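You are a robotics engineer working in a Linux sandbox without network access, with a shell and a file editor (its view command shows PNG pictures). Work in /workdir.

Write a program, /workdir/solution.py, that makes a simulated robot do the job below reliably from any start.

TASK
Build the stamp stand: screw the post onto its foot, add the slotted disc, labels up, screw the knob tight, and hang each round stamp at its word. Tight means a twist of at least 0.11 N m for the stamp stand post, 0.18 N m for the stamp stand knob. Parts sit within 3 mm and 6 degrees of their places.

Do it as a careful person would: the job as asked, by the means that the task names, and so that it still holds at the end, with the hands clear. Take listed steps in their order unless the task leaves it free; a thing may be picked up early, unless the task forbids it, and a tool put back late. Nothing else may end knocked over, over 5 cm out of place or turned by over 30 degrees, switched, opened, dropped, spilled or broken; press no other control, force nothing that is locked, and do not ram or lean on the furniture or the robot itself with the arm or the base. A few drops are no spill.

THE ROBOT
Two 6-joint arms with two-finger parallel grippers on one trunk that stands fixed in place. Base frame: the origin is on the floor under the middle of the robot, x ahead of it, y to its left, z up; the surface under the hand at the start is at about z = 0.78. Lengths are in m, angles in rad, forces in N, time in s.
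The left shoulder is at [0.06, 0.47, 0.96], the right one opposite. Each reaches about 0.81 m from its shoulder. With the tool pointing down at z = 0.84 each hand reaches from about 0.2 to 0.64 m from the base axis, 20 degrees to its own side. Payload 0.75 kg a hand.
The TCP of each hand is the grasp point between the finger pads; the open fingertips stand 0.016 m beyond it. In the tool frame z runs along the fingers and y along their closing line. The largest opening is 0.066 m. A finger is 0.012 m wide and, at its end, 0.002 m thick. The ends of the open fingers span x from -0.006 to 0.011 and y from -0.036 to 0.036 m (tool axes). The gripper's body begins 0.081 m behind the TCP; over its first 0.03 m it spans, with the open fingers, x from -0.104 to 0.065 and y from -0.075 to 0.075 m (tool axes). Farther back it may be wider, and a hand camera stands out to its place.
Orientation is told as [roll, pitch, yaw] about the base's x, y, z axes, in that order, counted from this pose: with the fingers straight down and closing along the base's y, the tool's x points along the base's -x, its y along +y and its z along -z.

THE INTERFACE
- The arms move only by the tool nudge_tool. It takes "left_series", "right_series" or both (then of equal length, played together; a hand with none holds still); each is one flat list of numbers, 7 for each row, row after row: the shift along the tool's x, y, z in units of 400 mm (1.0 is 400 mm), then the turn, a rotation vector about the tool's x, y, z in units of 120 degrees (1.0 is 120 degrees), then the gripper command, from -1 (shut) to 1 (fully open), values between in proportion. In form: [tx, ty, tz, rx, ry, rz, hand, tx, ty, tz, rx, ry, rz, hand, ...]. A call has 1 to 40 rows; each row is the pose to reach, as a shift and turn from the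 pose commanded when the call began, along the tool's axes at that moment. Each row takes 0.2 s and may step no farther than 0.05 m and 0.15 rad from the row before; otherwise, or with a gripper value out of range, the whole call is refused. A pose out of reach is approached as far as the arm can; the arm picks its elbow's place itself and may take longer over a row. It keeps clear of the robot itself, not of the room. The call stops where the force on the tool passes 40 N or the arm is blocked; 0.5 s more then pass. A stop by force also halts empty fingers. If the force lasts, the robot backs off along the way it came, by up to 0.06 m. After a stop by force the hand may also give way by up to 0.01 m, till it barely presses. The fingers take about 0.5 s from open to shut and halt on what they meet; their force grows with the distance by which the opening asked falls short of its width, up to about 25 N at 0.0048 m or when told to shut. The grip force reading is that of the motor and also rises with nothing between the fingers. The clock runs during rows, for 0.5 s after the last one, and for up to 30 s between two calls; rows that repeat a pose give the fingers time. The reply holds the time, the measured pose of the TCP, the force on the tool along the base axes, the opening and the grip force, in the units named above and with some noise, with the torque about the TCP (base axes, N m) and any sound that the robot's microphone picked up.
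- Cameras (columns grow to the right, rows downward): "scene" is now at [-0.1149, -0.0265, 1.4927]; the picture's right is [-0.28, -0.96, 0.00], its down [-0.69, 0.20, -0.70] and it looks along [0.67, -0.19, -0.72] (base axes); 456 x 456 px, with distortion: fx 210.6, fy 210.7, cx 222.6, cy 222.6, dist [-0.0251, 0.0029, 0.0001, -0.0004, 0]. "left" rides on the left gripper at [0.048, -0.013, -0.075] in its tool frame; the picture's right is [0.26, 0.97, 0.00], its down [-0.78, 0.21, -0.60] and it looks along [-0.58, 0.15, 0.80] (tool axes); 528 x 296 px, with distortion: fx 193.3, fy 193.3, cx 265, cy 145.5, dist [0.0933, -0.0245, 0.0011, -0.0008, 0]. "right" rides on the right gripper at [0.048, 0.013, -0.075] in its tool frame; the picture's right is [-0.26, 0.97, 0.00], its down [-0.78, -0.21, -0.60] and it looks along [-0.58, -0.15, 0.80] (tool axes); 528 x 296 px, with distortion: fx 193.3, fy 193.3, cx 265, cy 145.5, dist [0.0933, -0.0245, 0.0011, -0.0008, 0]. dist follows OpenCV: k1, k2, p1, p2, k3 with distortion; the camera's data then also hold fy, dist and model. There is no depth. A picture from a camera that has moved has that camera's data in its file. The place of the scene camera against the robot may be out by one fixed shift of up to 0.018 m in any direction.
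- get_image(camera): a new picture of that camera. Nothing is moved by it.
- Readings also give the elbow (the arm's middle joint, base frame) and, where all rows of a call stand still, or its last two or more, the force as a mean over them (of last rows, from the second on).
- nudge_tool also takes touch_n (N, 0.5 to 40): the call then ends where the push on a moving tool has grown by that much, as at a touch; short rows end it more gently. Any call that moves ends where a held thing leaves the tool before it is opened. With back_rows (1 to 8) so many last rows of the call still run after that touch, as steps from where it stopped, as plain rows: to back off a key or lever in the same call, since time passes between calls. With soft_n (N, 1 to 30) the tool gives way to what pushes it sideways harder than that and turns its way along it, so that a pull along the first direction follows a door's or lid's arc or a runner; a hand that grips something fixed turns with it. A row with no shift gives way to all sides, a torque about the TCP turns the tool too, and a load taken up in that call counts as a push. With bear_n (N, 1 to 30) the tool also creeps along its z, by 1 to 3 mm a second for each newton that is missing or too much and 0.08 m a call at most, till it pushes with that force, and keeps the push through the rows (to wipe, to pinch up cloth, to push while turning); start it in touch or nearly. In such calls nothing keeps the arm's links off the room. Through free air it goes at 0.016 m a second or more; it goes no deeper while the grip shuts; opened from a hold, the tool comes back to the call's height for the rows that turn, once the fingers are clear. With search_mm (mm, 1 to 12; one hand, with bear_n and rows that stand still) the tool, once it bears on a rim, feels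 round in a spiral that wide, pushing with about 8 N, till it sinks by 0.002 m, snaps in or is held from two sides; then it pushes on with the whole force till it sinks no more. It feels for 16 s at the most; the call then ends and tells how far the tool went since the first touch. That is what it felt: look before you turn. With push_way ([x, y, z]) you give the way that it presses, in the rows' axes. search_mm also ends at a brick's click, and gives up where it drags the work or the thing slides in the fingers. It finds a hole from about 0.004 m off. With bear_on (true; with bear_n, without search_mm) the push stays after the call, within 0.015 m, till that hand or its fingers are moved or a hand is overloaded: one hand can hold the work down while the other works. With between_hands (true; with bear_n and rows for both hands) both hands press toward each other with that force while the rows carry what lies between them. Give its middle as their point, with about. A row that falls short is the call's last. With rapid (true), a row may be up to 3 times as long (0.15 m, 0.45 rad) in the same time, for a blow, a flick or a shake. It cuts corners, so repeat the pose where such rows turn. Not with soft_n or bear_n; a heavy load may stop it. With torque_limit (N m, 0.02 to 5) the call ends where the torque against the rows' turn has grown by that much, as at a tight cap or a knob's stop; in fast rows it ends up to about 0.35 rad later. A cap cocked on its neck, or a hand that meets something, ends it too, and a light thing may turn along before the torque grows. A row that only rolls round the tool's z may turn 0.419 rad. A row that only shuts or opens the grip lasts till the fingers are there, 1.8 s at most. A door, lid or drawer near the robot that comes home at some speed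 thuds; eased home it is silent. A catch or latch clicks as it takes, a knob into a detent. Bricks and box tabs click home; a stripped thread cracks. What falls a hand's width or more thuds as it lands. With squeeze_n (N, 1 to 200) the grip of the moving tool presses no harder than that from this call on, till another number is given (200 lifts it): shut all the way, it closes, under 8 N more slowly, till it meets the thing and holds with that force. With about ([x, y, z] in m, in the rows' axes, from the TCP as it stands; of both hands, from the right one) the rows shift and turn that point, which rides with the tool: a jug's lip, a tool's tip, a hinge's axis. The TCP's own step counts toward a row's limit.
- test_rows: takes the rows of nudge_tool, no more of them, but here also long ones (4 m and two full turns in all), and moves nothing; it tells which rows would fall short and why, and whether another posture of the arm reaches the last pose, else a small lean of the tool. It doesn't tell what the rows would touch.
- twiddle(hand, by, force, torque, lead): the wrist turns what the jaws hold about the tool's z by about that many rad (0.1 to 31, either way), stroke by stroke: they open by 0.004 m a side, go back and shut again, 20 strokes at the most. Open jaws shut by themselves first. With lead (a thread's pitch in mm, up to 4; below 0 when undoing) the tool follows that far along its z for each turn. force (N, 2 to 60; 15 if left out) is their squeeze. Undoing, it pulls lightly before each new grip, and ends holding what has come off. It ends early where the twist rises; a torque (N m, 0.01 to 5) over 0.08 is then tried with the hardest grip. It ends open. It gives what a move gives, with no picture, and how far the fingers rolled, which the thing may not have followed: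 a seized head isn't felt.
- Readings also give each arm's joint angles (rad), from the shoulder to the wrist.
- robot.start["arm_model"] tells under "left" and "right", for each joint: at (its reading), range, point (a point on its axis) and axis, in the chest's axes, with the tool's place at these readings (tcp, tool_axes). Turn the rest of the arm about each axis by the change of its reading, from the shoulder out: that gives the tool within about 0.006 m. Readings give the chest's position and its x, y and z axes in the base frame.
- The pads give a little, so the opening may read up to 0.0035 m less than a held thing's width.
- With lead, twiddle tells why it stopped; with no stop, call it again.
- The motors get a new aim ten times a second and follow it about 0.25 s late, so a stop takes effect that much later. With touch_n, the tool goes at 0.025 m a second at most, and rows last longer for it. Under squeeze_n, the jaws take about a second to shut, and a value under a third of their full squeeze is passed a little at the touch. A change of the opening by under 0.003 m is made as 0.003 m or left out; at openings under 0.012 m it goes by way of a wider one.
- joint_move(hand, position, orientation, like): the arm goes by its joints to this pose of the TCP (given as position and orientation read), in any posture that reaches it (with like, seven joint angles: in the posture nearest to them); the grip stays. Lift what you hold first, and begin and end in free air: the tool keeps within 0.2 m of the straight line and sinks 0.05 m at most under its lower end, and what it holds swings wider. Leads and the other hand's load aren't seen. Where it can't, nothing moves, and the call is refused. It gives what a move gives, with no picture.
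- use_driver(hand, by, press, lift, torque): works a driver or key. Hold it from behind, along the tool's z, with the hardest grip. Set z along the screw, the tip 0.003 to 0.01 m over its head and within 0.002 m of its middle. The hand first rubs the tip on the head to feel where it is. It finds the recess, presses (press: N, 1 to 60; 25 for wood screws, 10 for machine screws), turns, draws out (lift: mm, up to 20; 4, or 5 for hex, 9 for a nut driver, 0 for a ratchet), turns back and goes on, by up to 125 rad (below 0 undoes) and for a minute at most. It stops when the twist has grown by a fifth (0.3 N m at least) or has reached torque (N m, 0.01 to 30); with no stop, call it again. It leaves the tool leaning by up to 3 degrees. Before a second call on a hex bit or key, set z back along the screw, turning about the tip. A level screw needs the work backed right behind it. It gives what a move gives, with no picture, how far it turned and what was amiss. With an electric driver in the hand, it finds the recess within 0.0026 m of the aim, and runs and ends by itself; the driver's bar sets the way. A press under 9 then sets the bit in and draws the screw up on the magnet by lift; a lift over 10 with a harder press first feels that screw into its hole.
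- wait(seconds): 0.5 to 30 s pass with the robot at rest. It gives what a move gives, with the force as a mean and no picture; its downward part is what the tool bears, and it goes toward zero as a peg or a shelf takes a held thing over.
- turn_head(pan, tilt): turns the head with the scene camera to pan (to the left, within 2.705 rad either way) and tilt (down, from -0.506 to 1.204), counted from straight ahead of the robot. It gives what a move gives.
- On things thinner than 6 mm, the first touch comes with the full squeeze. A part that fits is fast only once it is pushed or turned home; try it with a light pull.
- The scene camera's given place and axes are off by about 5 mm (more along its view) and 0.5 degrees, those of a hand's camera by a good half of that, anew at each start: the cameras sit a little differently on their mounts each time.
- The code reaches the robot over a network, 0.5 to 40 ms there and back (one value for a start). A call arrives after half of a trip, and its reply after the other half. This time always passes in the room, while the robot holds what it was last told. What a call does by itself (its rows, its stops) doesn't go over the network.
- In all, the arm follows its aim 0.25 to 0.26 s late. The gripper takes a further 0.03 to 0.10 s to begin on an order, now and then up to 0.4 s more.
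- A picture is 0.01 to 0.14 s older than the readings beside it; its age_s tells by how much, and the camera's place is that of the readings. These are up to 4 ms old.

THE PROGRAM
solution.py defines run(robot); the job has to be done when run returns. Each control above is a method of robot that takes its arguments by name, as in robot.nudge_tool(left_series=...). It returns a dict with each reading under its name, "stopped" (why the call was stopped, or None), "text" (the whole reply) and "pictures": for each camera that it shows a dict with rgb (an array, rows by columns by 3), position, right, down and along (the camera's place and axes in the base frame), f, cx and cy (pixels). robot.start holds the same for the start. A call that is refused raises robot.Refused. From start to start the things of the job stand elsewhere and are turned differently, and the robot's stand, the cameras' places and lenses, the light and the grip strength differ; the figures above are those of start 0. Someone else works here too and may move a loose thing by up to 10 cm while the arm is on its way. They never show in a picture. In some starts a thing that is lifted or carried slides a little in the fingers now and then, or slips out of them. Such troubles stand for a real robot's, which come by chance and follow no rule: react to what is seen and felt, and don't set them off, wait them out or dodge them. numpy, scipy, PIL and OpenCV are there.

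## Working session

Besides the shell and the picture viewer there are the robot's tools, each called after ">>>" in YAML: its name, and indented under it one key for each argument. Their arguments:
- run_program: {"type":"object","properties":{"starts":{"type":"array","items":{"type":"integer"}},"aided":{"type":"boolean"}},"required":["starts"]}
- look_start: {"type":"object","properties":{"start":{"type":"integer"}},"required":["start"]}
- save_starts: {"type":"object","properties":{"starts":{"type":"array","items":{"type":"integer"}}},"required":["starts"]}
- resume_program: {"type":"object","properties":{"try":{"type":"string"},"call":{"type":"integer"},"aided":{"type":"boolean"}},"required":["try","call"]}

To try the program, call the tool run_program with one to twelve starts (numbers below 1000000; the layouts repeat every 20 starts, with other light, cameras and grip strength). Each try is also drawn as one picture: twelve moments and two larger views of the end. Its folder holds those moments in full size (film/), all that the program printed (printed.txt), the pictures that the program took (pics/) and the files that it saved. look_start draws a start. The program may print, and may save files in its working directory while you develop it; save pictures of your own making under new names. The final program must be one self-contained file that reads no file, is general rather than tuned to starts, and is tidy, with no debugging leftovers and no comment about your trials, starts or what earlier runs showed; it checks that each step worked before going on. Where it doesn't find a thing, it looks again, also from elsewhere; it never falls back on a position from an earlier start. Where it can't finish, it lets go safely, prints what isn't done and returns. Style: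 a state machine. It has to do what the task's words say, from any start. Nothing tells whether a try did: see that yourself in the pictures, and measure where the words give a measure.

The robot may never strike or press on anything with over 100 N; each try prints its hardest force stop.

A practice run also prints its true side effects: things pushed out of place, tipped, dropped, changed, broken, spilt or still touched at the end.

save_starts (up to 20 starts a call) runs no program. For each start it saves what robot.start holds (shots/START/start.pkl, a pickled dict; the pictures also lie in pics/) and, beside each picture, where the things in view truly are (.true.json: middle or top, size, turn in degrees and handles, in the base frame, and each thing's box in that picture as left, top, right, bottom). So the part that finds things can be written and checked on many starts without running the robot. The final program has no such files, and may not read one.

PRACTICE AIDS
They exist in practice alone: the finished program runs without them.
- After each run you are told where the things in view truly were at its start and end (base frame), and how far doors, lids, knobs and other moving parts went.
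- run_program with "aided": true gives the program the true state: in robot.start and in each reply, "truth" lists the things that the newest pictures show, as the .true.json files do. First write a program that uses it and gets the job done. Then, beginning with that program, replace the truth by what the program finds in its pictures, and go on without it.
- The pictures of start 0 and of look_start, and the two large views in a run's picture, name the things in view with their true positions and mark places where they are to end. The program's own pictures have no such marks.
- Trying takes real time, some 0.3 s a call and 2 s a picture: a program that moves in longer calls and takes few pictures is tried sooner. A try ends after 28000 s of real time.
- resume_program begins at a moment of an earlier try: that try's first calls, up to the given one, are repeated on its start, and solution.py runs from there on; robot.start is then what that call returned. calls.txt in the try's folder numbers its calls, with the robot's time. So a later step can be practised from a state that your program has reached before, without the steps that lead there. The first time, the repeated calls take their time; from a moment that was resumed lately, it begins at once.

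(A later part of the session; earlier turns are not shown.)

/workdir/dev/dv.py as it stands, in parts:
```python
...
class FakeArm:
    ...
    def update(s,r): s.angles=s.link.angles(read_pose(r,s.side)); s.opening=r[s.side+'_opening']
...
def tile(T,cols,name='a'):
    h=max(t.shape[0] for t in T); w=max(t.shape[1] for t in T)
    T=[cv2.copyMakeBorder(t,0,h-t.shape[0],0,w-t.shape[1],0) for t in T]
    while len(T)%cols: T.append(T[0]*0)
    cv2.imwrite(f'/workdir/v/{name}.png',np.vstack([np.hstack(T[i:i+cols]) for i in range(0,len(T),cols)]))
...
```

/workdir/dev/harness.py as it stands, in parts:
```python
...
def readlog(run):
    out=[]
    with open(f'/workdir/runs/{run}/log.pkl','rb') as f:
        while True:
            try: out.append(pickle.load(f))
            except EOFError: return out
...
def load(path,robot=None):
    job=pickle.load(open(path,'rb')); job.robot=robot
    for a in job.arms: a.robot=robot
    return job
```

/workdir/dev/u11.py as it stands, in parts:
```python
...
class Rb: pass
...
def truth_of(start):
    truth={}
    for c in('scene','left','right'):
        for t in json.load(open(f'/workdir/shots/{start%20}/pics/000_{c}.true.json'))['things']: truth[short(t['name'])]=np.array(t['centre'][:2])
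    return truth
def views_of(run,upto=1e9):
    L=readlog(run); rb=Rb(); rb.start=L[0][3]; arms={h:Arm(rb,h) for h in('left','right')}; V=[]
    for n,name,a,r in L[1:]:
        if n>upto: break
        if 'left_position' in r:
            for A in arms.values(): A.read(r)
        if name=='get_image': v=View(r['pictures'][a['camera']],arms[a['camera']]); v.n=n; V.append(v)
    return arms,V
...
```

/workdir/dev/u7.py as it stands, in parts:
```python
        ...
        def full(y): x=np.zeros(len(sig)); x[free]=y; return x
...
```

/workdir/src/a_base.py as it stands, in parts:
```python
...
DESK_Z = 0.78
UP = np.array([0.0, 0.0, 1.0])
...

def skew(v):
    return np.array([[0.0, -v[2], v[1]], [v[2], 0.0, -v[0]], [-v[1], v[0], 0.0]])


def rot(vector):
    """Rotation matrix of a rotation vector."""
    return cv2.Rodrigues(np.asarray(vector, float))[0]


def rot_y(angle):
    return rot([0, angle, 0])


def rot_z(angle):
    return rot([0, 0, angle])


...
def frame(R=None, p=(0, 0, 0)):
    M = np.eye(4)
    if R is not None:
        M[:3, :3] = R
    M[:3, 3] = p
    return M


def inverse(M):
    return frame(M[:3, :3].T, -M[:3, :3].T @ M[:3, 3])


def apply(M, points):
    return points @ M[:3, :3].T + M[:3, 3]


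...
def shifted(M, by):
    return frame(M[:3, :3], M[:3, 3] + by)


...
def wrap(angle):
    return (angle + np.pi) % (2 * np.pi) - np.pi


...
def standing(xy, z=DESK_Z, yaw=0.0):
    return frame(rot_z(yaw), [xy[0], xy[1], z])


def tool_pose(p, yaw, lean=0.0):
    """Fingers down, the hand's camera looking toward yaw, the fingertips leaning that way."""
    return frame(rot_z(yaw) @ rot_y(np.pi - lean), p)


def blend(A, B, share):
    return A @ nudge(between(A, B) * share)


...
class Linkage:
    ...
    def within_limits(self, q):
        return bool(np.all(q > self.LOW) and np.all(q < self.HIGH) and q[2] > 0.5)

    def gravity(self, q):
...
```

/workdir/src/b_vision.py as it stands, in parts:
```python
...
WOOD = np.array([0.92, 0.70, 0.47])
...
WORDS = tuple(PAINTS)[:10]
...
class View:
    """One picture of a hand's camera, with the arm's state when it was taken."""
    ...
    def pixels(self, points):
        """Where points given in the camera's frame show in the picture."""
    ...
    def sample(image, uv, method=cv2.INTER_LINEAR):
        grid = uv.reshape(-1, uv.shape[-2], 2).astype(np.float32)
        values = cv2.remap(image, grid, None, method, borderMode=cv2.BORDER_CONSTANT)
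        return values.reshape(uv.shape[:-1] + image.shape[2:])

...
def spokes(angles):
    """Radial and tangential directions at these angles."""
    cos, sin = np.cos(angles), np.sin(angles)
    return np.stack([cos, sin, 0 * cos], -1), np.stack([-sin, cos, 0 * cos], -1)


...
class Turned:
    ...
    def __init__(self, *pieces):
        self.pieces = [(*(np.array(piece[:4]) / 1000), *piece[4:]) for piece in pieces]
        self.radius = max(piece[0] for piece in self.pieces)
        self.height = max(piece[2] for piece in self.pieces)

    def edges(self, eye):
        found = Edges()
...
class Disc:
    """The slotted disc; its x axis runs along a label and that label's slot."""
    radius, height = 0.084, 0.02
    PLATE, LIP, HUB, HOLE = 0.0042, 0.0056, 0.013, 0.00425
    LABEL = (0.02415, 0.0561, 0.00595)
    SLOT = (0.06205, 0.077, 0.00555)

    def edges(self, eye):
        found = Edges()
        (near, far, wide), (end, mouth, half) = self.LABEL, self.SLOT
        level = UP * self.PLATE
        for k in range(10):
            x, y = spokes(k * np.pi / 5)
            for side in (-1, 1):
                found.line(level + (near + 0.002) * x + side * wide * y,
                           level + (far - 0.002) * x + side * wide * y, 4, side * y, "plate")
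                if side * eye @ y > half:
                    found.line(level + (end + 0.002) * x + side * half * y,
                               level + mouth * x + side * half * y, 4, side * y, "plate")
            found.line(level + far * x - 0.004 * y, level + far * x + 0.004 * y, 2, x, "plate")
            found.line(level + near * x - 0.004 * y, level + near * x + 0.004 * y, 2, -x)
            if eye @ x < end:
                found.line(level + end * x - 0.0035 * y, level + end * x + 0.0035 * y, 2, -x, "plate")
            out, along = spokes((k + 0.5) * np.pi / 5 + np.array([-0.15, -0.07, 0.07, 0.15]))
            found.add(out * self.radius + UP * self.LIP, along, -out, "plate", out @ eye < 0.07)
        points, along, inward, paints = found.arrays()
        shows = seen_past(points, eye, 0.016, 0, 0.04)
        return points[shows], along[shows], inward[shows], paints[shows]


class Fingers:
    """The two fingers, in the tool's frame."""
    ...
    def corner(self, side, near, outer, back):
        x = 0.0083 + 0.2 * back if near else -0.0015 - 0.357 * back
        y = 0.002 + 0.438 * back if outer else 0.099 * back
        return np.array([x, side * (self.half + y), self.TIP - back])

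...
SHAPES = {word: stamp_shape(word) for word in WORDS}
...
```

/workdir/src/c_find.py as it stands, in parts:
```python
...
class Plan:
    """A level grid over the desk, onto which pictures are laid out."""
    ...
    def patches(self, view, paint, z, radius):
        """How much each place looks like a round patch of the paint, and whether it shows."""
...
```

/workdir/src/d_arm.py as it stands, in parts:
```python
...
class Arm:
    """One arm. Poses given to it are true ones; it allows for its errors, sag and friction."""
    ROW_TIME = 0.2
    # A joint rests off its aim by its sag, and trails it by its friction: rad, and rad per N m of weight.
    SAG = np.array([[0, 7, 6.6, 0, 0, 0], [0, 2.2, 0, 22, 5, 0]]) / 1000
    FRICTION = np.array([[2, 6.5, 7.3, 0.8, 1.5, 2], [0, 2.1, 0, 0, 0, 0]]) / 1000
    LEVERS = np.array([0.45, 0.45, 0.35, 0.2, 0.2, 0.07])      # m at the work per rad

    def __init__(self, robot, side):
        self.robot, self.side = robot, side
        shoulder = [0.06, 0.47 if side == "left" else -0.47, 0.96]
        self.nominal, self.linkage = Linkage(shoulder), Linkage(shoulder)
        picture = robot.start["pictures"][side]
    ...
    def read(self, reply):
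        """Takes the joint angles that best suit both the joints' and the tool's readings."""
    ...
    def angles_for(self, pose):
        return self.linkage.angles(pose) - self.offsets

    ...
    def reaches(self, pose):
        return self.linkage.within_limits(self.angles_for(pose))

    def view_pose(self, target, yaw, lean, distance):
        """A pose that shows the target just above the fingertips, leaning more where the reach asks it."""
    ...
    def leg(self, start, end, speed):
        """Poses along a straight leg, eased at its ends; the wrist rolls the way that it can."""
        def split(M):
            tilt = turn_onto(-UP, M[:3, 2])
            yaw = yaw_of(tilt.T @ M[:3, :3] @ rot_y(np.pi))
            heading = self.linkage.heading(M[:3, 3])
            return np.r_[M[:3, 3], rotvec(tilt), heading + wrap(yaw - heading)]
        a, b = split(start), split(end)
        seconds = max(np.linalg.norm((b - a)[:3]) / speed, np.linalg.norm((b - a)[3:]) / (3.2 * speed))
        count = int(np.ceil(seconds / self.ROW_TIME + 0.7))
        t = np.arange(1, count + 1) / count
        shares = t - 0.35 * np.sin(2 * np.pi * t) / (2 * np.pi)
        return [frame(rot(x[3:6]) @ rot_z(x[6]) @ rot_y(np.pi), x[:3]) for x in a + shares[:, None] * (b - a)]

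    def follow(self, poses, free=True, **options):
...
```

View /workdir/v/a.png

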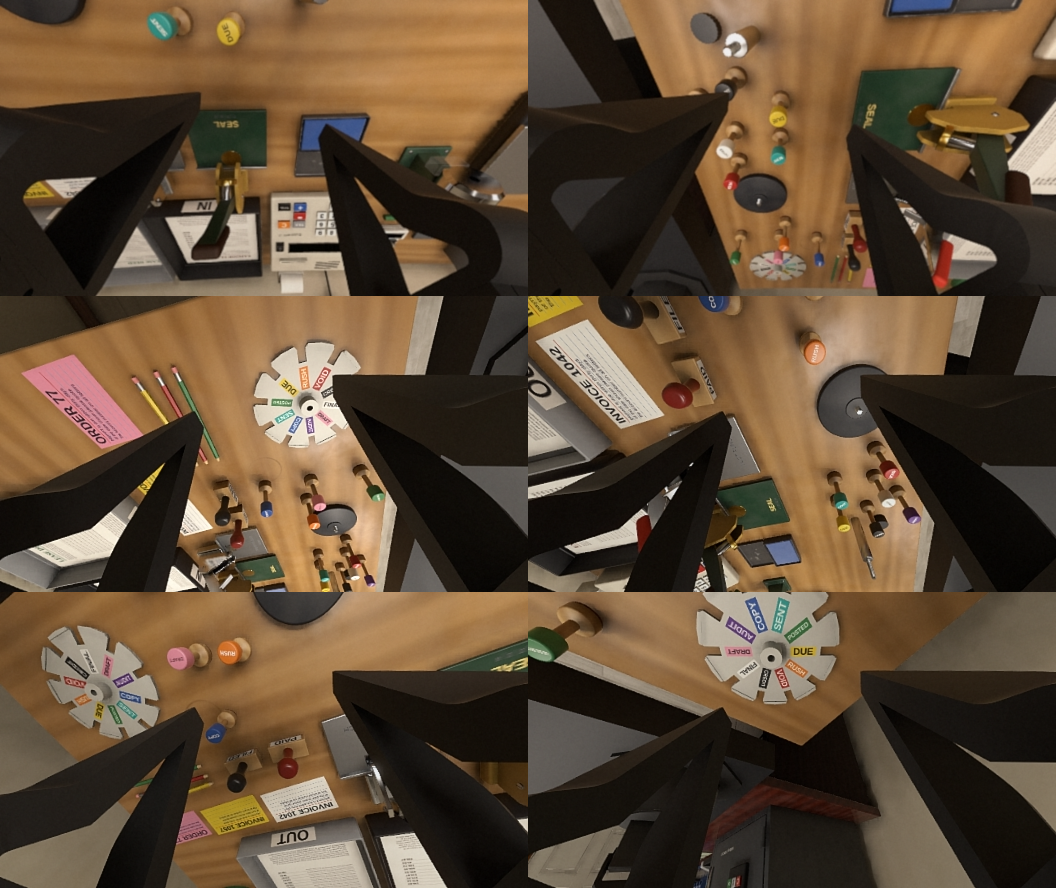

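```bash
cd /workdir; python3 - <<'E'
import re
s=open('src/b_vision.py').read()
a=s.index('WOOD = '); b=s.index('WORDS = ')
s=s[:a]+'''WOOD = np.array([0.92, 0.69, 0.45])
# Hue (degrees), saturation and brightness of each material, in light that shows the desk as WOOD.
PAINTS = {
    "void": ((-14, 11), (0.28, 2), (0.3, 9)),
    "rush": ((13, 28), (0.3, 2), (1.12, 9)),
    "due": ((43, 62), (0.4, 2), (0.3, 9)),
    "posted": ((95, 160), (0.15, 2), (0.2, 9)),
    "sent": ((165, 197), (0.25, 2), (0.2, 9)),
    "copy": ((210, 238), (0.3, 2), (0.2, 9)),
    "audit": ((248, 292), (0.22, 2), (0.2, 9)),
    "draft": ((305, 348), (0.14, 0.6), (0.7, 9)),
    "final": (None, (-1, 0.2), (1.02, 9)),
    "credit": (None, (-1, 0.27), (-1, 0.98)),
    "black": (None, (-1, 0.27), (-1, 0.85)),
    "steel": (None, (-1, 0.27), (0.3, 9)),
    "plate": (None, (-1, 0.18), (0.65, 9)),
    "finger": (None, (-1, 2), (-1, 0.42)),
    "wood": ((24, 39), (0.2, 0.75), (0.45, 9)),
}
'''+s[b:]
open('src/b_vision.py','w').write(s)
E
cd dev; python3 u11.py 007_start0 007_start7 007_start12 007_start14 2>&1 | cut -c1-900
```

```text
   disc 0.77 [10.39 14.56] 5 ;   foot 0.72 [ 3.79 18.39] 4 ;   void 0.79 [3.95 5.65] 4 ;   rush 0.77 [ 3.91 14.01] 5 ;   due 0.75 [ 1.32 -6.69] 6 ;   posted 0.77 [11.22 12.38] 3 ;   sent 0.74 [ 6.67 -5.12] 7 ;   copy 0.79 [ 6.5  12.54] 4 ;   audit 0.81 [ -0.65 -11.58] 3 ;   draft 0.73 [ 4.79 13.13] 4 ;
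{None: (6, 3, 11), 'disc': (5, 5, 653), 'foot': (4, 21, 96), 'stamp': (36, 4, 307)} 8.8 s
   disc 0.75 [-9.3  -1.42] 4 ;   foot 0.63 [-8.74 -2.23] 3 ;   void 0.77 [-8.41 -1.31] 4 ;   rush 0.76 [-9.22 -1.79] 5 ;   due 0.74 [-7.1  -2.36] 7 ;   posted 0.76 [-8.39 -0.74] 3 ;   sent 0.77 [-7.29 -1.68] 7 ;   copy 0.78 [-9.09 -2.17] 3 ;   audit 0.79 [-7.06 -1.89] 3 ;   draft 0.75 [-8.84 -1.25] 4 ;   final 0.74 [-7.23 -1.32] 6 ;   credit 0.63 [-7.38 -2.37] 2 ;   post 0.69 [-6.55 -2.42] 3 ;   knob 0.72 [-7.88 -3.26] 3 ;
{None: (6, 3, 12), 'disc': (4, 2, 5), 'foot': (3, 0, 1), 'stamp': (44, 2, 11), 'post': (3, 3, 4), 'knob': (3, 2, 3)} 19.0 s
left [-12.96   4.01  -7.49  20.49  28.93  91.86  -0.45  -1.79  -1.26  -5.49   2.8   -0.02   2.02  -0.72  -2.61  -0.66  -0.2   -0.5 ]
right [  5.58   1.57  -5.64 -33.43  61.14   8.42   0.46   1.8   -4.83  -1.57   0.71   0.01  -1.24   2.65   2.94  -6.76   2.85  -2.4 ]
['sent', 'copy', 'audit', 'draft', 'final', 'credit', 'void', 'rush', 'due', 'posted'] [0.89 0.85 0.88 0.99 0.77 0.91 0.79 0.84 0.92 0.98]
   disc 0.74 [-2.93 -6.09] 5 ;   foot 0.76 [-5.65 -4.16] 7 ;   void 0.79 [-2.86 -0.27] 4 ;   rush 0.75 [-7.28 -7.48] 5 ;   due 0.79 [-0.15 -3.67] 6 ;   posted 0.77 [-6.07 -2.91] 4 ;   sent 0.76 [-1.49 -0.35] 6 ;   copy 0.75 [2.79 0.71] 4 ;   audit 0.82 [-1.24 -1.91] 5 ;   draft 0.70 [  0.62 -12.11] 2 ;
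{None: (6, 1, 1), 'disc': (5, 2, 270), 'foot': (7, 1, 4), 'stamp': (36, 5, 267)} 8.2 s
   disc 0.81 [4.54 3.96] 5 ;   foot 0.75 [2.27 4.04] 5 ;   void 0.80 [1.85 1.8 ] 4 ;   rush 0.74 [3.71 4.27] 5 ;   due 0.79 [-0.97  2.75] 6 ;   posted 0.79 [3.51 5.38] 4 ;   sent 0.74 [2.04 3.66] 6 ;   copy 0.77 [2.13 4.92] 4 ;   audit 0.77 [0.64 1.67] 5 ;   draft 0.69 [2.65 3.57] 2 ;   final 0.72 [2.18 2.83] 2 ;   credit 0.63 [2.53 1.92] 4 ;   post 0.64 [-0.06  2.37] 4 ;   knob 0.74 [1.19 0.51] 3 ;
{None: (6, 0, 1), 'disc': (5, 1, 2), 'foot': (5, 1, 3), 'stamp': (42, 2, 8), 'post': (4, 2, 7), 'knob': (3, 1, 3)} 18.3 s
left [ 12.02  -0.94   2.21 -13.12   9.58 -21.97   0.67  -0.67  -2.25  -1.3   -4.91   0.02  -2.58  -2.33  -1.41  -1.16   7.66  -0.34]
right [ -0.87  -3.05  -4.95  21.93 -20.96  80.77  -0.68   0.68  -1.32  -0.03   3.27  -0.    -1.89   3.12   0.27   1.75   1.99   1.54]
['copy', 'audit', 'draft', 'final', 'credit', 'void', 'rush', 'due', 'posted', 'sent'] [0.8  0.84 0.78 0.71 0.92 0.7  0.6  0.94 0.97 0.73]
   disc 0.87 [-2.83 10.99] 5 ;   foot 0.85 [-5.73  8.12] 5 ;   void 0.77 [ 3.1  -3.37] 6 ;   rush 0.73 [2.51 6.59] 4 ;   due 0.76 [ 3.12 -5.74] 5 ;   posted 0.76 [3.1  9.58] 3 ;   sent 0.74 [ 5.39 -9.63] 7 ;   copy 0.77 [-0.93  5.93] 4 ;   audit 0.72 [  2.11 -13.7 ] 2 ;   draft 0.75 [ 2.53 11.17] 3 ;
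{None: (6, 0, 1), 'disc': (5, 0, 1), 'foot': (5, 7, 23), 'stamp': (34, 5, 368)} 7.6 s
   disc 0.87 [-0.57 -0.17] 5 ;   foot 0.86 [-2.63  0.35] 4 ;   void 0.75 [-3.89  0.43] 6 ;   rush 0.71 [-2.17 -0.96] 3 ;   due 0.70 [-5.29  0.14] 5 ;   posted 0.77 [-1.88 -1.11] 3 ;   sent 0.71 [-4.89  0.49] 7 ;   copy 0.77 [-2.2  0.3] 4 ;   audit 0.65 [-4.2  -0.79] 2 ;   draft 0.76 [-1.58 -1.13] 3 ;final none
   credit 0.71 [-4.37  0.16] 7 ;   post 0.62 [-4.12  0.58] 5 ;   knob 0.68 [-5.77 -0.64] 4 ;
{None: (6, 1, 1), 'disc': (5, 0, 2), 'foot': (4, 4, 5), 'stamp': (40, 2, 9), 'post': (5, 2, 8), 'knob': (4, 3, 4)} 17.1 s
left [-1.64  2.48 -7.09 13.54 40.68 49.8   0.89 -1.59 -3.65 -5.9  -0.51 -0.   -3.18 -0.06  2.03 -1.7  -6.1   0.04]
right [ 16.13   9.31  -4.97 -39.29   6.09 -14.33  -0.9    1.61  -0.99  -4.29  -9.09   0.03   1.37  -1.83  -1.19 -10.37   4.48   6.53]
['audit', 'draft', 'final', 'credit', 'void', 'rush', 'due', 'posted', 'sent', 'copy'] [0.84 0.98 0.77 0.91 0.7  0.92 0.91 0.95 0.84 0.79]
   disc 0.80 [1.85 0.77] 5 ;   foot 0.78 [2.64 4.08] 4 ;   void 0.78 [-0.35  3.86] 3 ;   rush 0.80 [ 4.7  -1.05] 3 ;   due 0.81 [ 2.34 -8.92] 6 ;   posted 0.74 [-0.66  7.24] 2 ;   sent 0.73 [1.81 2.34] 6 ;   copy 0.80 [1.81 1.9 ] 4 ;   audit 0.15 [  96.34 -451.25] 1 ;   draft 0.76 [0.62 3.  ] 5 ;
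{None: (6, 0, 1), 'disc': (5, 3, 94), 'foot': (4, 1, 2), 'stamp': (30, 4, 195)} 7.4 s
   disc 0.87 [-3.55  1.02] 5 ;   foot 0.78 [-4.6   0.57] 4 ;   void 0.73 [-4.87 -0.11] 3 ;   rush 0.71 [-4.79  0.5 ] 6 ;   due 0.79 [-4.88 -0.68] 5 ;   posted 0.74 [-3.94  1.56] 2 ;   sent 0.77 [-5.36  0.13] 6 ;   copy 0.80 [-4.92  1.23] 4 ;audit none
   draft 0.75 [-3.97  0.99] 5 ;   final 0.64 [-4.91 -0.75] 1 ;   credit 0.74 [-5.52 -0.76] 4 ;   post 0.64 [-6.35 -0.31] 6 ;   knob 0.76 [-5.49 -1.36] 4 ;
{None: (6, 0, 1), 'disc': (5, 2, 4), 'foot': (4, 0, 1), 'stamp': (36, 2, 11), 'post': (6, 4, 14), 'knob': (4, 1, 1)} 17.1 s
left [-5.63  3.33  0.84 18.95 24.13 26.11  0.01  0.19  1.06  1.33 -1.99 -0.01 -1.77 -0.51  0.64  0.54  3.26 -5.72]
right [  5.76  -0.41  -2.36  -5.56  20.99 -12.63  -0.01  -0.19  -1.24  -1.11  -2.11   0.01   3.37   0.01   0.71  -6.26   2.99   0.79]
['sent', 'copy', 'audit', 'draft', 'final', 'credit', 'void', 'rush', 'due', 'posted'] [0.86 0.81 0.86 0.98 0.76 0.97 0.75 0.6  0.94 0.95]
```

```bash
cd /workdir/dev; cat > u13.py <<'E'
from u11 import *
L=readlog('007_start0'); rb=Rb(); rb.start=L[0][3]; A={h:Arm(rb,h) for h in('left','right')}
def cover(P,opening):
    plan=Plan(); n=0; 
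    for h,x,y,yaw,lean,d in P:
        a=A[h]; M=a.view_pose(np.array([x,y,.81]),np.radians(yaw),np.radians(lean),d)
        if M is None: print('no',h,x,y); continue
        a.angles=a.angles_for(M); a.opening=opening; v=View(rb.start['pictures'][h],a); n=n+plan.patches(v,'void',.849,.011)[1]*1
    box=(plan.xy[...,0]>.23)&(plan.xy[...,0]<.57)&(plan.xy[...,1]>-.6)&(plan.xy[...,1]<.24)
    print(len(P),np.bincount(n[box])/box.sum())
    im=cv2.applyColorMap((n*40).clip(0,255).astype(np.uint8),cv2.COLORMAP_TURBO); im[n==0]=0; im[~box]//=2
    return im[::-1,::-1]
old=[('left',*p) for p in[(.30,.05,0,0,.26),(.42,.05,-10,0,.26),(.52,.05,0,10,.26),(.39,.2,-80,-10,.26),(.39,.09,-100,0,.26),(.39,-.02,-70,0,.24),(.36,.05,-150,10,.24)]]+[('right',*p) for p in[(.39,-.58,90,0,.26),(.39,-.47,110,-10,.26),(.39,-.36,70,10,.26),(.39,-.25,90,0,.26),(.39,-.14,110,0,.26),(.39,-.03,70,0,.26),(.28,-.2,0,0,.26),(.4,-.2,-10,-10,.26),(.5,-.25,0,10,.26),(.38,-.4,-60,0,.26),(.4,-.5,-130,10,.24)]]
def new(d,l):
  return [('left',*p,d) for p in[(.27,.1,0,l),(.36,.0,0,l),(.45,.1,0,l),(.53,0,0,10),(.4,.2,-90,l),(.4,.1,-100,0),(.4,0,-80,0),(.38,.05,-150,10)]]+[('right',*p,d) for p in[(.39,-.56,90,l),(.39,-.45,100,0),(.39,-.34,80,l),(.39,-.23,100,0),(.39,-.12,80,l),(.39,-.01,90,0),(.27,-.2,0,0),(.36,-.3,0,l),(.45,-.2,0,0),(.53,-.3,0,10),(.4,-.45,-130,10)]]
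tile([cover(old,.066),cover(old,0),cover(new(.26,-10),.066),cover(new(.26,-10),0),cover(new(.30,-10),.066),cover(new(.30,-10),0)],2)
E
rm -f ../v/a.png; python3 u13.py
```

```text
18 [0.03 0.14 0.22 0.25 0.15 0.1  0.07 0.02 0.01]
18 [0.02 0.18 0.32 0.28 0.14 0.06 0.01 0.  ]
19 [0.03 0.15 0.18 0.18 0.18 0.14 0.06 0.05 0.02 0.02 0.  ]
19 [0.01 0.1  0.31 0.32 0.16 0.08 0.02]
19 [0.01 0.07 0.12 0.17 0.16 0.14 0.14 0.08 0.06 0.03 0.02 0.01]
19 [0.01 0.03 0.19 0.35 0.23 0.1  0.09 0.01 0.  ]
```

View /workdir/v/a.png

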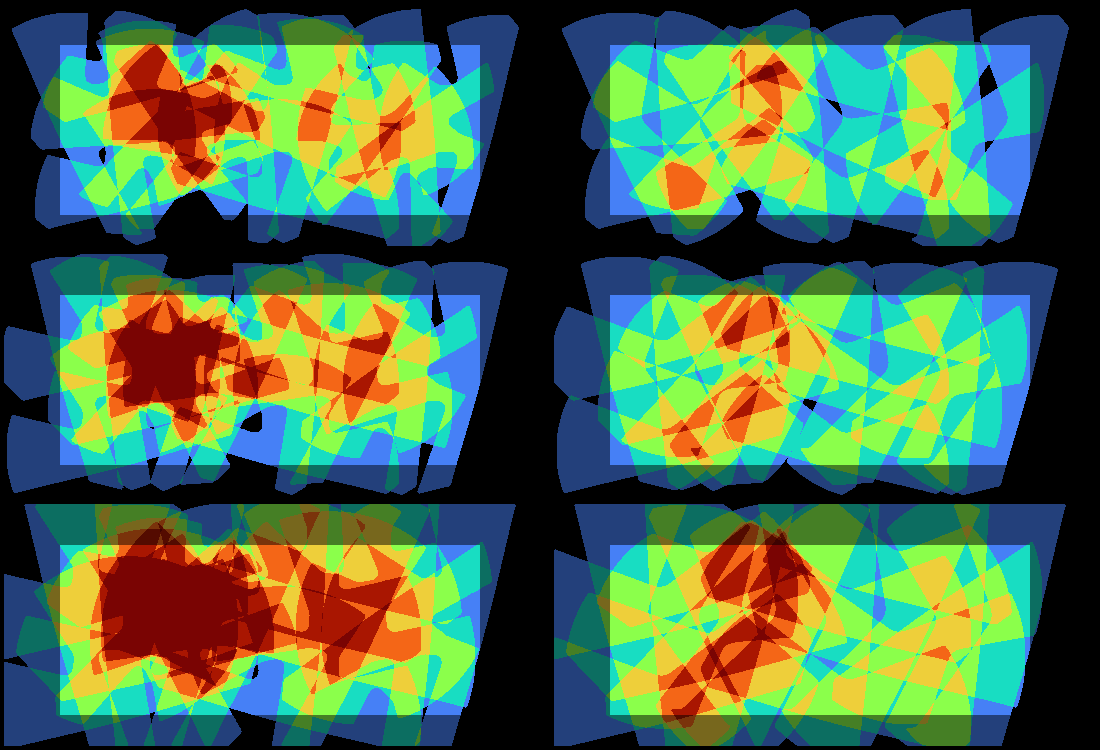

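```bash
cd /workdir/dev; cat > u14.py <<'E'
from u11 import *
import itertools
L=readlog('007_start0'); rb=Rb(); rb.start=L[0][3]; A={h:Arm(rb,h) for h in('left','right')}
V={h:View(rb.start['pictures'][h],a) for h,a in A.items()}
ER={h:cv2.erode(v.clear,np.ones((25,25))) for h,v in V.items()}
xy=np.stack(np.meshgrid(np.arange(.22,.58,.012),np.arange(-.62,.26,.012),indexing='ij'),-1); P3=np.dstack([xy,np.full(xy.shape[:2],.849)])
W=np.where((xy[...,1]>-.42),1,.35)
C={}
for h,ys in(('left',np.arange(-.1,.26,.05)),('right',np.arange(-.6,.01,.05))):
  for x,y,yaw,lean in itertools.product((.25,.3,.35,.4,.45,.5,.55),ys,range(-150,151,30),(-10,0,10)):
    a=A[h]; t=np.array([x,y,.81]); M=a.view_pose(t,np.radians(yaw),np.radians(lean),.28)
    if M is None or M[2,2]>-np.cos(np.radians(21)): continue
    q=a.angles_for(M)
    if abs(q[5])>2.3 or q[4]>1.95 or q[2]<.62 or M[0,3]>.52: continue
    cam=M@a.mount; uv=V[h].pixels(apply(inverse(cam),P3)); e=cam[:3,3]
    C[h,x,round(y,2),yaw,lean]=((View.sample(ER[h],uv)>.99)&(np.linalg.norm(xy-e[:2],axis=2)<1.0*(e[2]-.849))).astype(np.int8)
K=list(C); X=np.array([C[k].ravel() for k in K]); W=W.ravel(); print(len(K))
val=np.array([0,6,9,10.5,11,11.2]+[11.2]*30); rng=np.random.default_rng(0); isL=np.array([k[0]=='left' for k in K])
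best=None
for trial in range(4):
  S=list(rng.choice(np.where(isL)[0],8))+list(rng.choice(np.where(~isL)[0],12))
  for it in range(6):
    for i in rng.permutation(len(S)):
        n=X[S].sum(0)-X[S[i]]; g=X@((val[n+1]-val[n])*W); g[isL!=isL[S[i]]]=-1; S[i]=g.argmax()
  n=X[S].sum(0); sc=(val[n]*W).sum()/W.sum(); print(sc,np.bincount(n)/len(n))
  if best is None or sc>best[0]: best=(sc,S,n)
for k in sorted((K[i] for i in best[1]),key=lambda k:(k[0],k[3],k[2])): print(k[0],[float(z) for z in k[1:]])
n=best[2].reshape(xy.shape[:2]); im=cv2.applyColorMap((n*40).clip(0,255).astype(np.uint8),cv2.COLORMAP_TURBO); im[n==0]=0; tile([cv2.resize(im[::-1,::-1],None,fx=6,fy=6,interpolation=0)],1)
E
rm -f ../v/a.png; time python3 u14.py
```

```text
3091
10.683550436854647 [0.   0.02 0.12 0.3  0.35 0.17 0.04 0.01]
10.653211543553084 [0.   0.02 0.14 0.27 0.33 0.18 0.05 0.01]
10.698101667990468 [0.   0.04 0.11 0.26 0.37 0.19 0.04 0.  ]
10.680558644426794 [0.   0.02 0.13 0.29 0.34 0.18 0.04 0.  ]
left [0.35, 0.2, -120.0, -10.0]
left [0.25, 0.2, -90.0, -10.0]
left [0.25, -0.1, 0.0, -10.0]
left [0.4, 0.0, 0.0, -10.0]
left [0.4, 0.05, 30.0, -10.0]
left [0.4, 0.1, 30.0, -10.0]
left [0.4, 0.1, 60.0, -10.0]
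left [0.55, 0.05, 90.0, -10.0]
right [0.4, -0.45, -120.0, -10.0]
right [0.45, -0.4, -90.0, -10.0]
right [0.55, -0.05, -90.0, -10.0]
right [0.45, -0.4, -60.0, -10.0]
right [0.4, -0.45, -30.0, -10.0]
right [0.4, -0.25, -30.0, -10.0]
right [0.25, -0.1, 0.0, -10.0]
right [0.4, -0.3, 60.0, -10.0]
right [0.35, -0.35, 120.0, -10.0]
right [0.4, -0.35, 150.0, -10.0]
right [0.4, -0.25, 150.0, -10.0]
right [0.4, -0.15, 150.0, -10.0]
real	0m4.153s
user	0m5.490s
sys	0m0.963s
```

```bash
cd /workdir; python3 - <<'E'
s=open('src/a_base.py').read()
a=s.index('def skew'); b=s.index('def rot(vector)')
s=s[:a]+s[b:]
s=s.replace('''        return bool(np.all(q > self.LOW) and np.all(q < self.HIGH) and q[2] > 0.5)
''','''        return bool(np.all(q > self.LOW) and np.all(q < self.HIGH))

    def overreach(self, M, reach):
        """The level shift toward the shoulder that brings the wrist within this reach."""
        wrist = M[:3, 3] - self.HAND * M[:3, 2] - self.base[:3, 3]
        level = np.linalg.norm(wrist[:2])
        excess = level - np.sqrt(max(reach ** 2 - wrist[2] ** 2, 0))
        return -max(excess, 0) * np.r_[wrist[:2] / level, 0]
''')
open('src/a_base.py','w').write(s)
s=open('src/d_arm.py').read()
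s=s.replace('''        return self.linkage.within_limits(self.angles_for(pose))
''','''        return self.bends_to(pose) and not self.linkage.overreach(pose, self.EASY_REACH).any()

    def bends_to(self, pose):
        return self.linkage.within_limits(self.angles_for(pose))

    def drawn_in(self, pose):
        return shifted(pose, self.linkage.overreach(pose, self.FULL_REACH))
''')
s=s.replace('''    ROW_TIME = 0.2
''','''    ROW_TIME = 0.2
    EASY_REACH, FULL_REACH = 0.585, 0.593  # from the shoulder to the wrist
''')
s=s.replace('''        return [frame(rot(x[3:6]) @ rot_z(x[6]) @ rot_y(np.pi), x[:3]) for x in a + shares[:, None] * (b - a)]
''','''        return [self.drawn_in(frame(rot(x[3:6]) @ rot_z(x[6]) @ rot_y(np.pi), x[:3]))
                for x in a + shares[:, None] * (b - a)]
''')
open('src/d_arm.py','w').write(s)
s=open('src/b_vision.py').read()
s=s.replace('''        self.height = max(piece[2] for piece in self.pieces)
''','''        self.height = max(piece[2] for piece in self.pieces)
        self.solids = [piece[:3] for piece in self.pieces]
''')
s=s.replace('''    SLOT = (0.06205, 0.077, 0.00555)
''','''    SLOT = (0.06205, 0.077, 0.00555)
    solids = [(radius, 0.0, LIP), (HUB, 0.0, height)]
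''')
open('src/b_vision.py','w').write(s)
E
cat > src/e_room.py <<'E'
from d_arm import *  # BUILD
# ---------------------------------------------------------------- planning

ROOMY, SNUG = 0.012, 0.003  # clearance that is ample, and the least that will do
HOVER = 0.04                # how far from a part the hand stops to look
# Where each part is gripped: the fingertips' height on it, and its width there.
GRIPS = {word: (0.054, 0.0212) for word in WORDS}
GRIPS.update(post=(0.064, 0.02), knob=(0.003, 0.03), disc=(0.0065, 0.026))
THREADED = ("post", "knob")
LEANS = np.radians([0, 12, 22, -12, 32, -22, 42])
YAWS = np.radians(np.arange(-150, 151, 15))  # counted from the arm's heading
HAND_BOXES = (((-25, -77, -110), (25, 77, -75)), ((41, -29, -110), (69, 29, -67)),
              ((-106, -30, -140), (-30, 30, -85)), ((-40, -40, -200), (40, 40, -140)))


def gape(name):
    """The opening with which the fingers go round a part."""
    return GRIPS[name][1] + 0.011


def hand_balls(opening):
    """The hand as balls (x, y, z, radius) in the tool's frame."""
    fingers, balls = Fingers(opening), []
    for side in (-1, 1):
        for back in np.array([0, 5, 10, 16, 23, 31, 40, 50, 60, 72, 85]) / 1000:
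            corners = np.array([fingers.corner(side, *which, back) for which in ((0, 0), (0, 1), (1, 1), (1, 0))])
            balls += [(*point, 0.04 * back) for point in (*corners, *(corners + np.roll(corners, 1, 0)) / 2)]
    for low, high in HAND_BOXES:
        grid = np.meshgrid(*(np.linspace(a, b, (b - a) // 22 + 2) / 1000 for a, b in zip(low, high)))
        balls += [(*point, 0.008) for point in np.stack(grid, -1).reshape(-1, 3)]
    return np.array(balls)


def part_balls(name, hold):
    """A held part as balls in the tool's frame."""
    out = spokes(np.arange(16) * np.pi / 8)[0]
    points = np.vstack([radius * out + z * UP for radius, bottom, top in SHAPES[name].solids
                        for z in np.linspace(bottom, top, int((top - bottom) / 0.02) + 2)])
    return np.c_[apply(hold, points), np.zeros(len(points))]


def grasp(name, place, yaw, lean):
    """The tool's pose for gripping an upright part; a threaded one lies on the tool's axis."""
    turned = tool_pose((0, 0, 0), yaw, lean)
    pad = np.array([0.0 if name in THREADED and lean == 0 else 0.003, 0, Fingers.TIP - 0.005])
    lowest = min(apply(turned, Fingers(0).corner(1, near, 0, 0))[2] for near in (0, 1))
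    return shifted(turned, place[:3, 3] + np.r_[-apply(turned, pad)[:2], GRIPS[name][0] - lowest])


def backed_off(pose, distance=HOVER):
    return shifted(pose, -distance * pose[:3, 2])


class Room:
    """Where the parts are, and how far a hand keeps from them and from the rest of the desk."""
    # Things that are not part of the job stand behind it: how far behind, and how high at most.
    BEHIND = ((0.025, 0.09), (0.075, 0.22), (0.14, 1.0))

    def __init__(self):
        self.places = {}
        self.back = 0.0

    def put(self, name, place):
        self.places[name] = place
        self.back = max(self.back, place[0, 3] + SHAPES[name].radius)

    def ceiling(self):
        """A height that clears all parts."""
        tops = [place[2, 3] + SHAPES[name].height for name, place in self.places.items()]
        return max(tops + [DESK_Z + SHAPES["post"].height]) + 0.022

    def clearance(self, poses, balls, ignoring=()):
        points = np.vstack([apply(pose, balls[:, :3]) for pose in poses])
        radii = np.tile(balls[:, 3], len(poses))
        gaps = [(np.maximum(self.back + behind - points[:, 0], points[:, 2] - DESK_Z - height) - radii).min()
                for behind, height in self.BEHIND]
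        low = points[:, 2] < self.ceiling()
        points, radii = points[low], radii[low]
        gaps += [(points[:, 2] - DESK_Z - radii)[radii > 0.001].min(initial=ROOMY)]
        for name, place in self.places.items():
            shape = SHAPES[name]
            if name in ignoring or not len(points):
                continue
            local = apply(inverse(place), points)
            radial, z = np.hypot(local[:, 0], local[:, 1]), local[:, 2]
            if radial.min() < shape.radius + 2 * ROOMY:
                for radius, bottom, top in shape.solids:
                    beside, beyond = radial - radius, np.maximum(bottom - z, z - top)
                    outside = np.hypot(np.maximum(beside, 0), np.maximum(beyond, 0))
                    gaps.append((outside + np.minimum(np.maximum(beside, beyond), 0) - radii).min())
        return min(gaps + [ROOMY])

    def aloft(self, pose, balls):
        """The pose raised until these balls clear all parts."""
        lowest = (apply(pose, balls[:, :3])[:, 2] - balls[:, 3]).min()
        return shifted(pose, max(self.ceiling() - lowest, 0) * UP)

    def way_cost(self, arm, way, balls, ignoring):
        """The cost of coming down to the first of these poses and going on through them."""
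        top = self.aloft(way[0], balls)
        if not all(map(arm.reaches, way)) or not arm.bends_to(arm.drawn_in(top)):
            return np.inf
        poses = [arm.drawn_in(blend(a, b, share)) for a, b in zip([top, *way], way) for share in (0.25, 0.5, 0.75, 1)]
        gap = self.clearance(poses, balls, ignoring)
        return np.inf if gap < SNUG else ((ROOMY - gap) / ROOMY) ** 2 * 6

    def best_grasp(self, arm, name, place, lean, way=None, ignoring=(), facing=None):
        """The cheapest yaw for a part at this place: the cost and the tool's pose.

        way gives the poses that lead to a pose; facing is the yaw from which the camera sees best."""
        heading = arm.linkage.heading(place[:3, 3])
        facing = heading if facing is None else facing
        hand = hand_balls(gape(name))
        best = (np.inf, None)
        for turn in sorted(YAWS, key=lambda turn: abs(wrap(heading + turn - facing))):
            cost = 0.1 * abs(turn) + 0.25 * wrap(heading + turn - facing) ** 2 * (facing != heading)
            pose = grasp(name, place, heading + turn, lean)
            if cost < best[0] and arm.reaches(pose):
                balls = np.vstack([hand, part_balls(name, inverse(pose) @ place)])
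                cost += self.way_cost(arm, way(pose) if way else [backed_off(pose), pose], balls, (name, *ignoring))
                best = min(best, (cost, pose), key=lambda option: option[0])
        return best
E
cat > dev/u15.py <<'E'
from u11 import *
from e_room import *
rb=Rb(); rb.start=pickle.load(open('/workdir/shots/0/start.pkl','rb')); A={h:Arm(rb,h) for h in('left','right')}
for s in range(20):
    t=truth_of(s); R=Room()
    for n in SHAPES:
        if n in t: R.put(n,standing(t[n]))
    out=[]; t0=time.time()
    for n in ('post','knob','disc')+WORDS:
        if n not in t: out.append(n+'?'); continue
        r={}
        for h,a in A.items():
            c=[(R.best_grasp(a,n,R.places[n],l)[0]+2*abs(l),l) for l in (LEANS if h=='left' or n in WORDS else [0])]; r[h]=min(c)
        c,l=r['right']
        out.append('%s %s'%(n[:3],'R%d/%.1f'%(np.degrees(l),c-2*abs(l)) if c<9 else 'L%d/%.1f'%(np.degrees(r['left'][1]),r['left'][0]-2*abs(r['left'][1]))))
    print(s,'%.2f'%R.back,' '.join(out),'%.1fs'%(time.time()-t0))
E
cd dev; python3 u15.py
```

```text
0 0.47 pos L0/0.0 kno L22/0.3 dis R0/0.0 voi R0/0.0 rus R0/0.0 due R12/0.0 pos R0/0.0 sen R0/0.0 cop R0/0.4 aud R0/0.0 dra R0/0.0 fin R0/0.0 cre R12/0.0 0.9s
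1 0.45 pos L0/0.0 kno L22/0.1 dis R0/0.1 voi R0/0.0 rus R0/0.0 due R0/0.0 pos R0/0.0 sen R0/0.0 cop R-12/0.2 aud R0/0.0 dra R0/0.0 fin R0/0.0 cre R0/0.0 0.9s
2 0.53 pos L12/0.1 kno L0/0.0 dis R0/0.0 voi R0/0.0 rus R0/0.0 due R0/0.0 pos R0/0.0 sen R-12/0.2 cop R0/0.4 aud R0/0.0 dra R0/0.0 fin R0/0.0 cre R22/0.0 0.7s
3 0.47 pos L0/0.0 kno L12/0.0 dis R0/0.0 voi R0/0.0 rus R0/0.0 due R-12/0.3 pos R0/0.0 sen R0/0.0 cop R0/0.3 aud R0/0.0 dra R0/0.0 fin R0/0.2 cre R22/0.0 0.9s
4 0.56 pos L12/0.0 kno L12/0.3 dis R0/0.1 voi R0/0.0 rus R0/0.0 due R42/2.1 pos R0/0.0 sen R12/0.0 cop R0/0.1 aud R12/0.0 dra R0/0.0 fin R0/0.2 cre R12/0.0 0.8s
5 0.53 pos L-12/0.3 kno R0/0.0 dis R0/0.0 voi R0/0.3 rus R0/0.2 due R12/0.0 pos R0/0.0 sen R0/0.0 cop R0/0.2 aud R0/0.0 dra R0/0.0 fin R0/0.0 cre R0/0.0 0.8s
6 0.48 pos L0/0.0 kno L0/0.1 dis R0/0.1 voi R0/0.0 rus R0/0.0 due R22/0.0 pos R0/0.0 sen R0/0.0 cop R0/0.2 aud R12/0.0 dra R0/0.0 fin R0/0.0 cre R0/0.0 0.7s
7 0.53 pos L0/0.0 kno L0/0.0 dis R0/0.0 voi R0/0.0 rus R0/0.0 due L-12/0.3 pos R0/0.0 sen R0/0.0 cop R0/0.3 aud R32/0.0 dra R0/0.0 fin R0/0.0 cre R0/0.0 0.8s
8 0.47 pos L-22/0.2 kno L0/0.0 dis R0/0.1 voi R0/0.0 rus R0/0.3 due R0/0.0 pos R0/0.0 sen R0/0.0 cop R0/0.3 aud R0/0.0 dra R0/0.0 fin R0/0.0 cre R22/0.0 0.8s
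9 0.48 pos L0/0.0 kno L0/0.0 dis R0/0.1 voi R0/0.0 rus R0/0.3 due R12/0.0 pos R0/0.0 sen R0/0.0 cop R0/0.0 aud R12/0.0 dra R0/0.0 fin R0/0.0 cre R0/0.0 0.8s
10 0.48 pos L0/0.1 kno L0/0.0 dis R0/0.0 voi R0/0.0 rus R0/0.0 due R12/0.0 pos R0/0.0 sen R0/0.2 cop R0/0.4 aud R0/0.0 dra R0/0.0 fin R0/0.0 cre R0/0.0 0.8s
11 0.48 pos L0/0.0 kno L22/0.1 dis R0/0.1 voi R0/0.0 rus R0/0.0 due R0/0.0 pos R0/0.0 sen R12/0.0 cop R0/0.0 aud R0/0.0 dra R0/0.0 fin R0/0.0 cre R0/0.0 0.8s
12 0.47 pos R0/0.0 kno L12/0.0 dis R0/0.1 voi R0/0.0 rus R0/0.0 due R32/0.1 pos R0/0.0 sen R12/0.1 cop R0/0.4 aud R12/0.0 dra R0/0.0 fin R0/0.0 cre R0/0.1 1.2s
13 0.52 pos L0/0.0 kno L32/0.0 dis R0/0.0 voi R0/0.0 rus R0/0.0 due R0/0.0 pos R0/0.0 sen R12/0.0 cop R-12/0.2 aud R0/0.0 dra R0/0.0 fin R0/0.0 cre R0/0.0 0.9s
14 0.48 pos L-12/0.2 kno R0/0.1 dis R0/0.0 voi R0/0.0 rus R0/0.1 due R0/0.0 pos R0/0.0 sen R0/0.1 cop R0/0.1 aud R0/0.0 dra R0/0.0 fin R0/0.0 cre R0/0.0 0.7s
15 0.47 pos L0/0.0 kno L0/0.1 dis R0/0.0 voi R0/0.0 rus R0/0.3 due R0/0.0 pos R0/0.0 sen R0/0.0 cop R0/0.0 aud R12/0.0 dra R0/0.0 fin R0/0.0 cre R12/0.0 0.8s
16 0.53 pos L0/0.0 kno L0/0.0 dis R0/0.1 voi R0/0.0 rus R0/0.0 due R32/0.0 pos R0/0.0 sen R12/0.0 cop R0/0.3 aud R0/0.0 dra R0/0.0 fin R0/0.0 cre R12/0.0 0.7s
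17 0.47 pos L0/0.0 kno L22/0.0 dis R0/0.0 voi R0/0.0 rus R0/0.0 due R12/0.0 pos R0/0.0 sen R-12/0.2 cop R0/0.3 aud R0/0.0 dra R0/0.0 fin R0/0.0 cre R22/0.0 0.9s
18 0.49 pos L0/0.0 kno L12/0.1 dis R0/0.0 voi R0/0.0 rus R0/0.1 due R0/0.0 pos R0/0.0 sen R-12/0.2 cop R0/0.1 aud R22/0.0 dra R0/0.0 fin R0/0.0 cre R12/0.0 0.8s
19 0.48 pos L12/0.0 kno L0/0.1 dis R0/0.0 voi R0/0.0 rus R0/0.3 due R22/0.0 pos R0/0.0 sen R0/0.2 cop R0/0.0 aud R12/0.0 dra R0/0.0 fin R0/0.0 cre R0/0.0 0.8s
```

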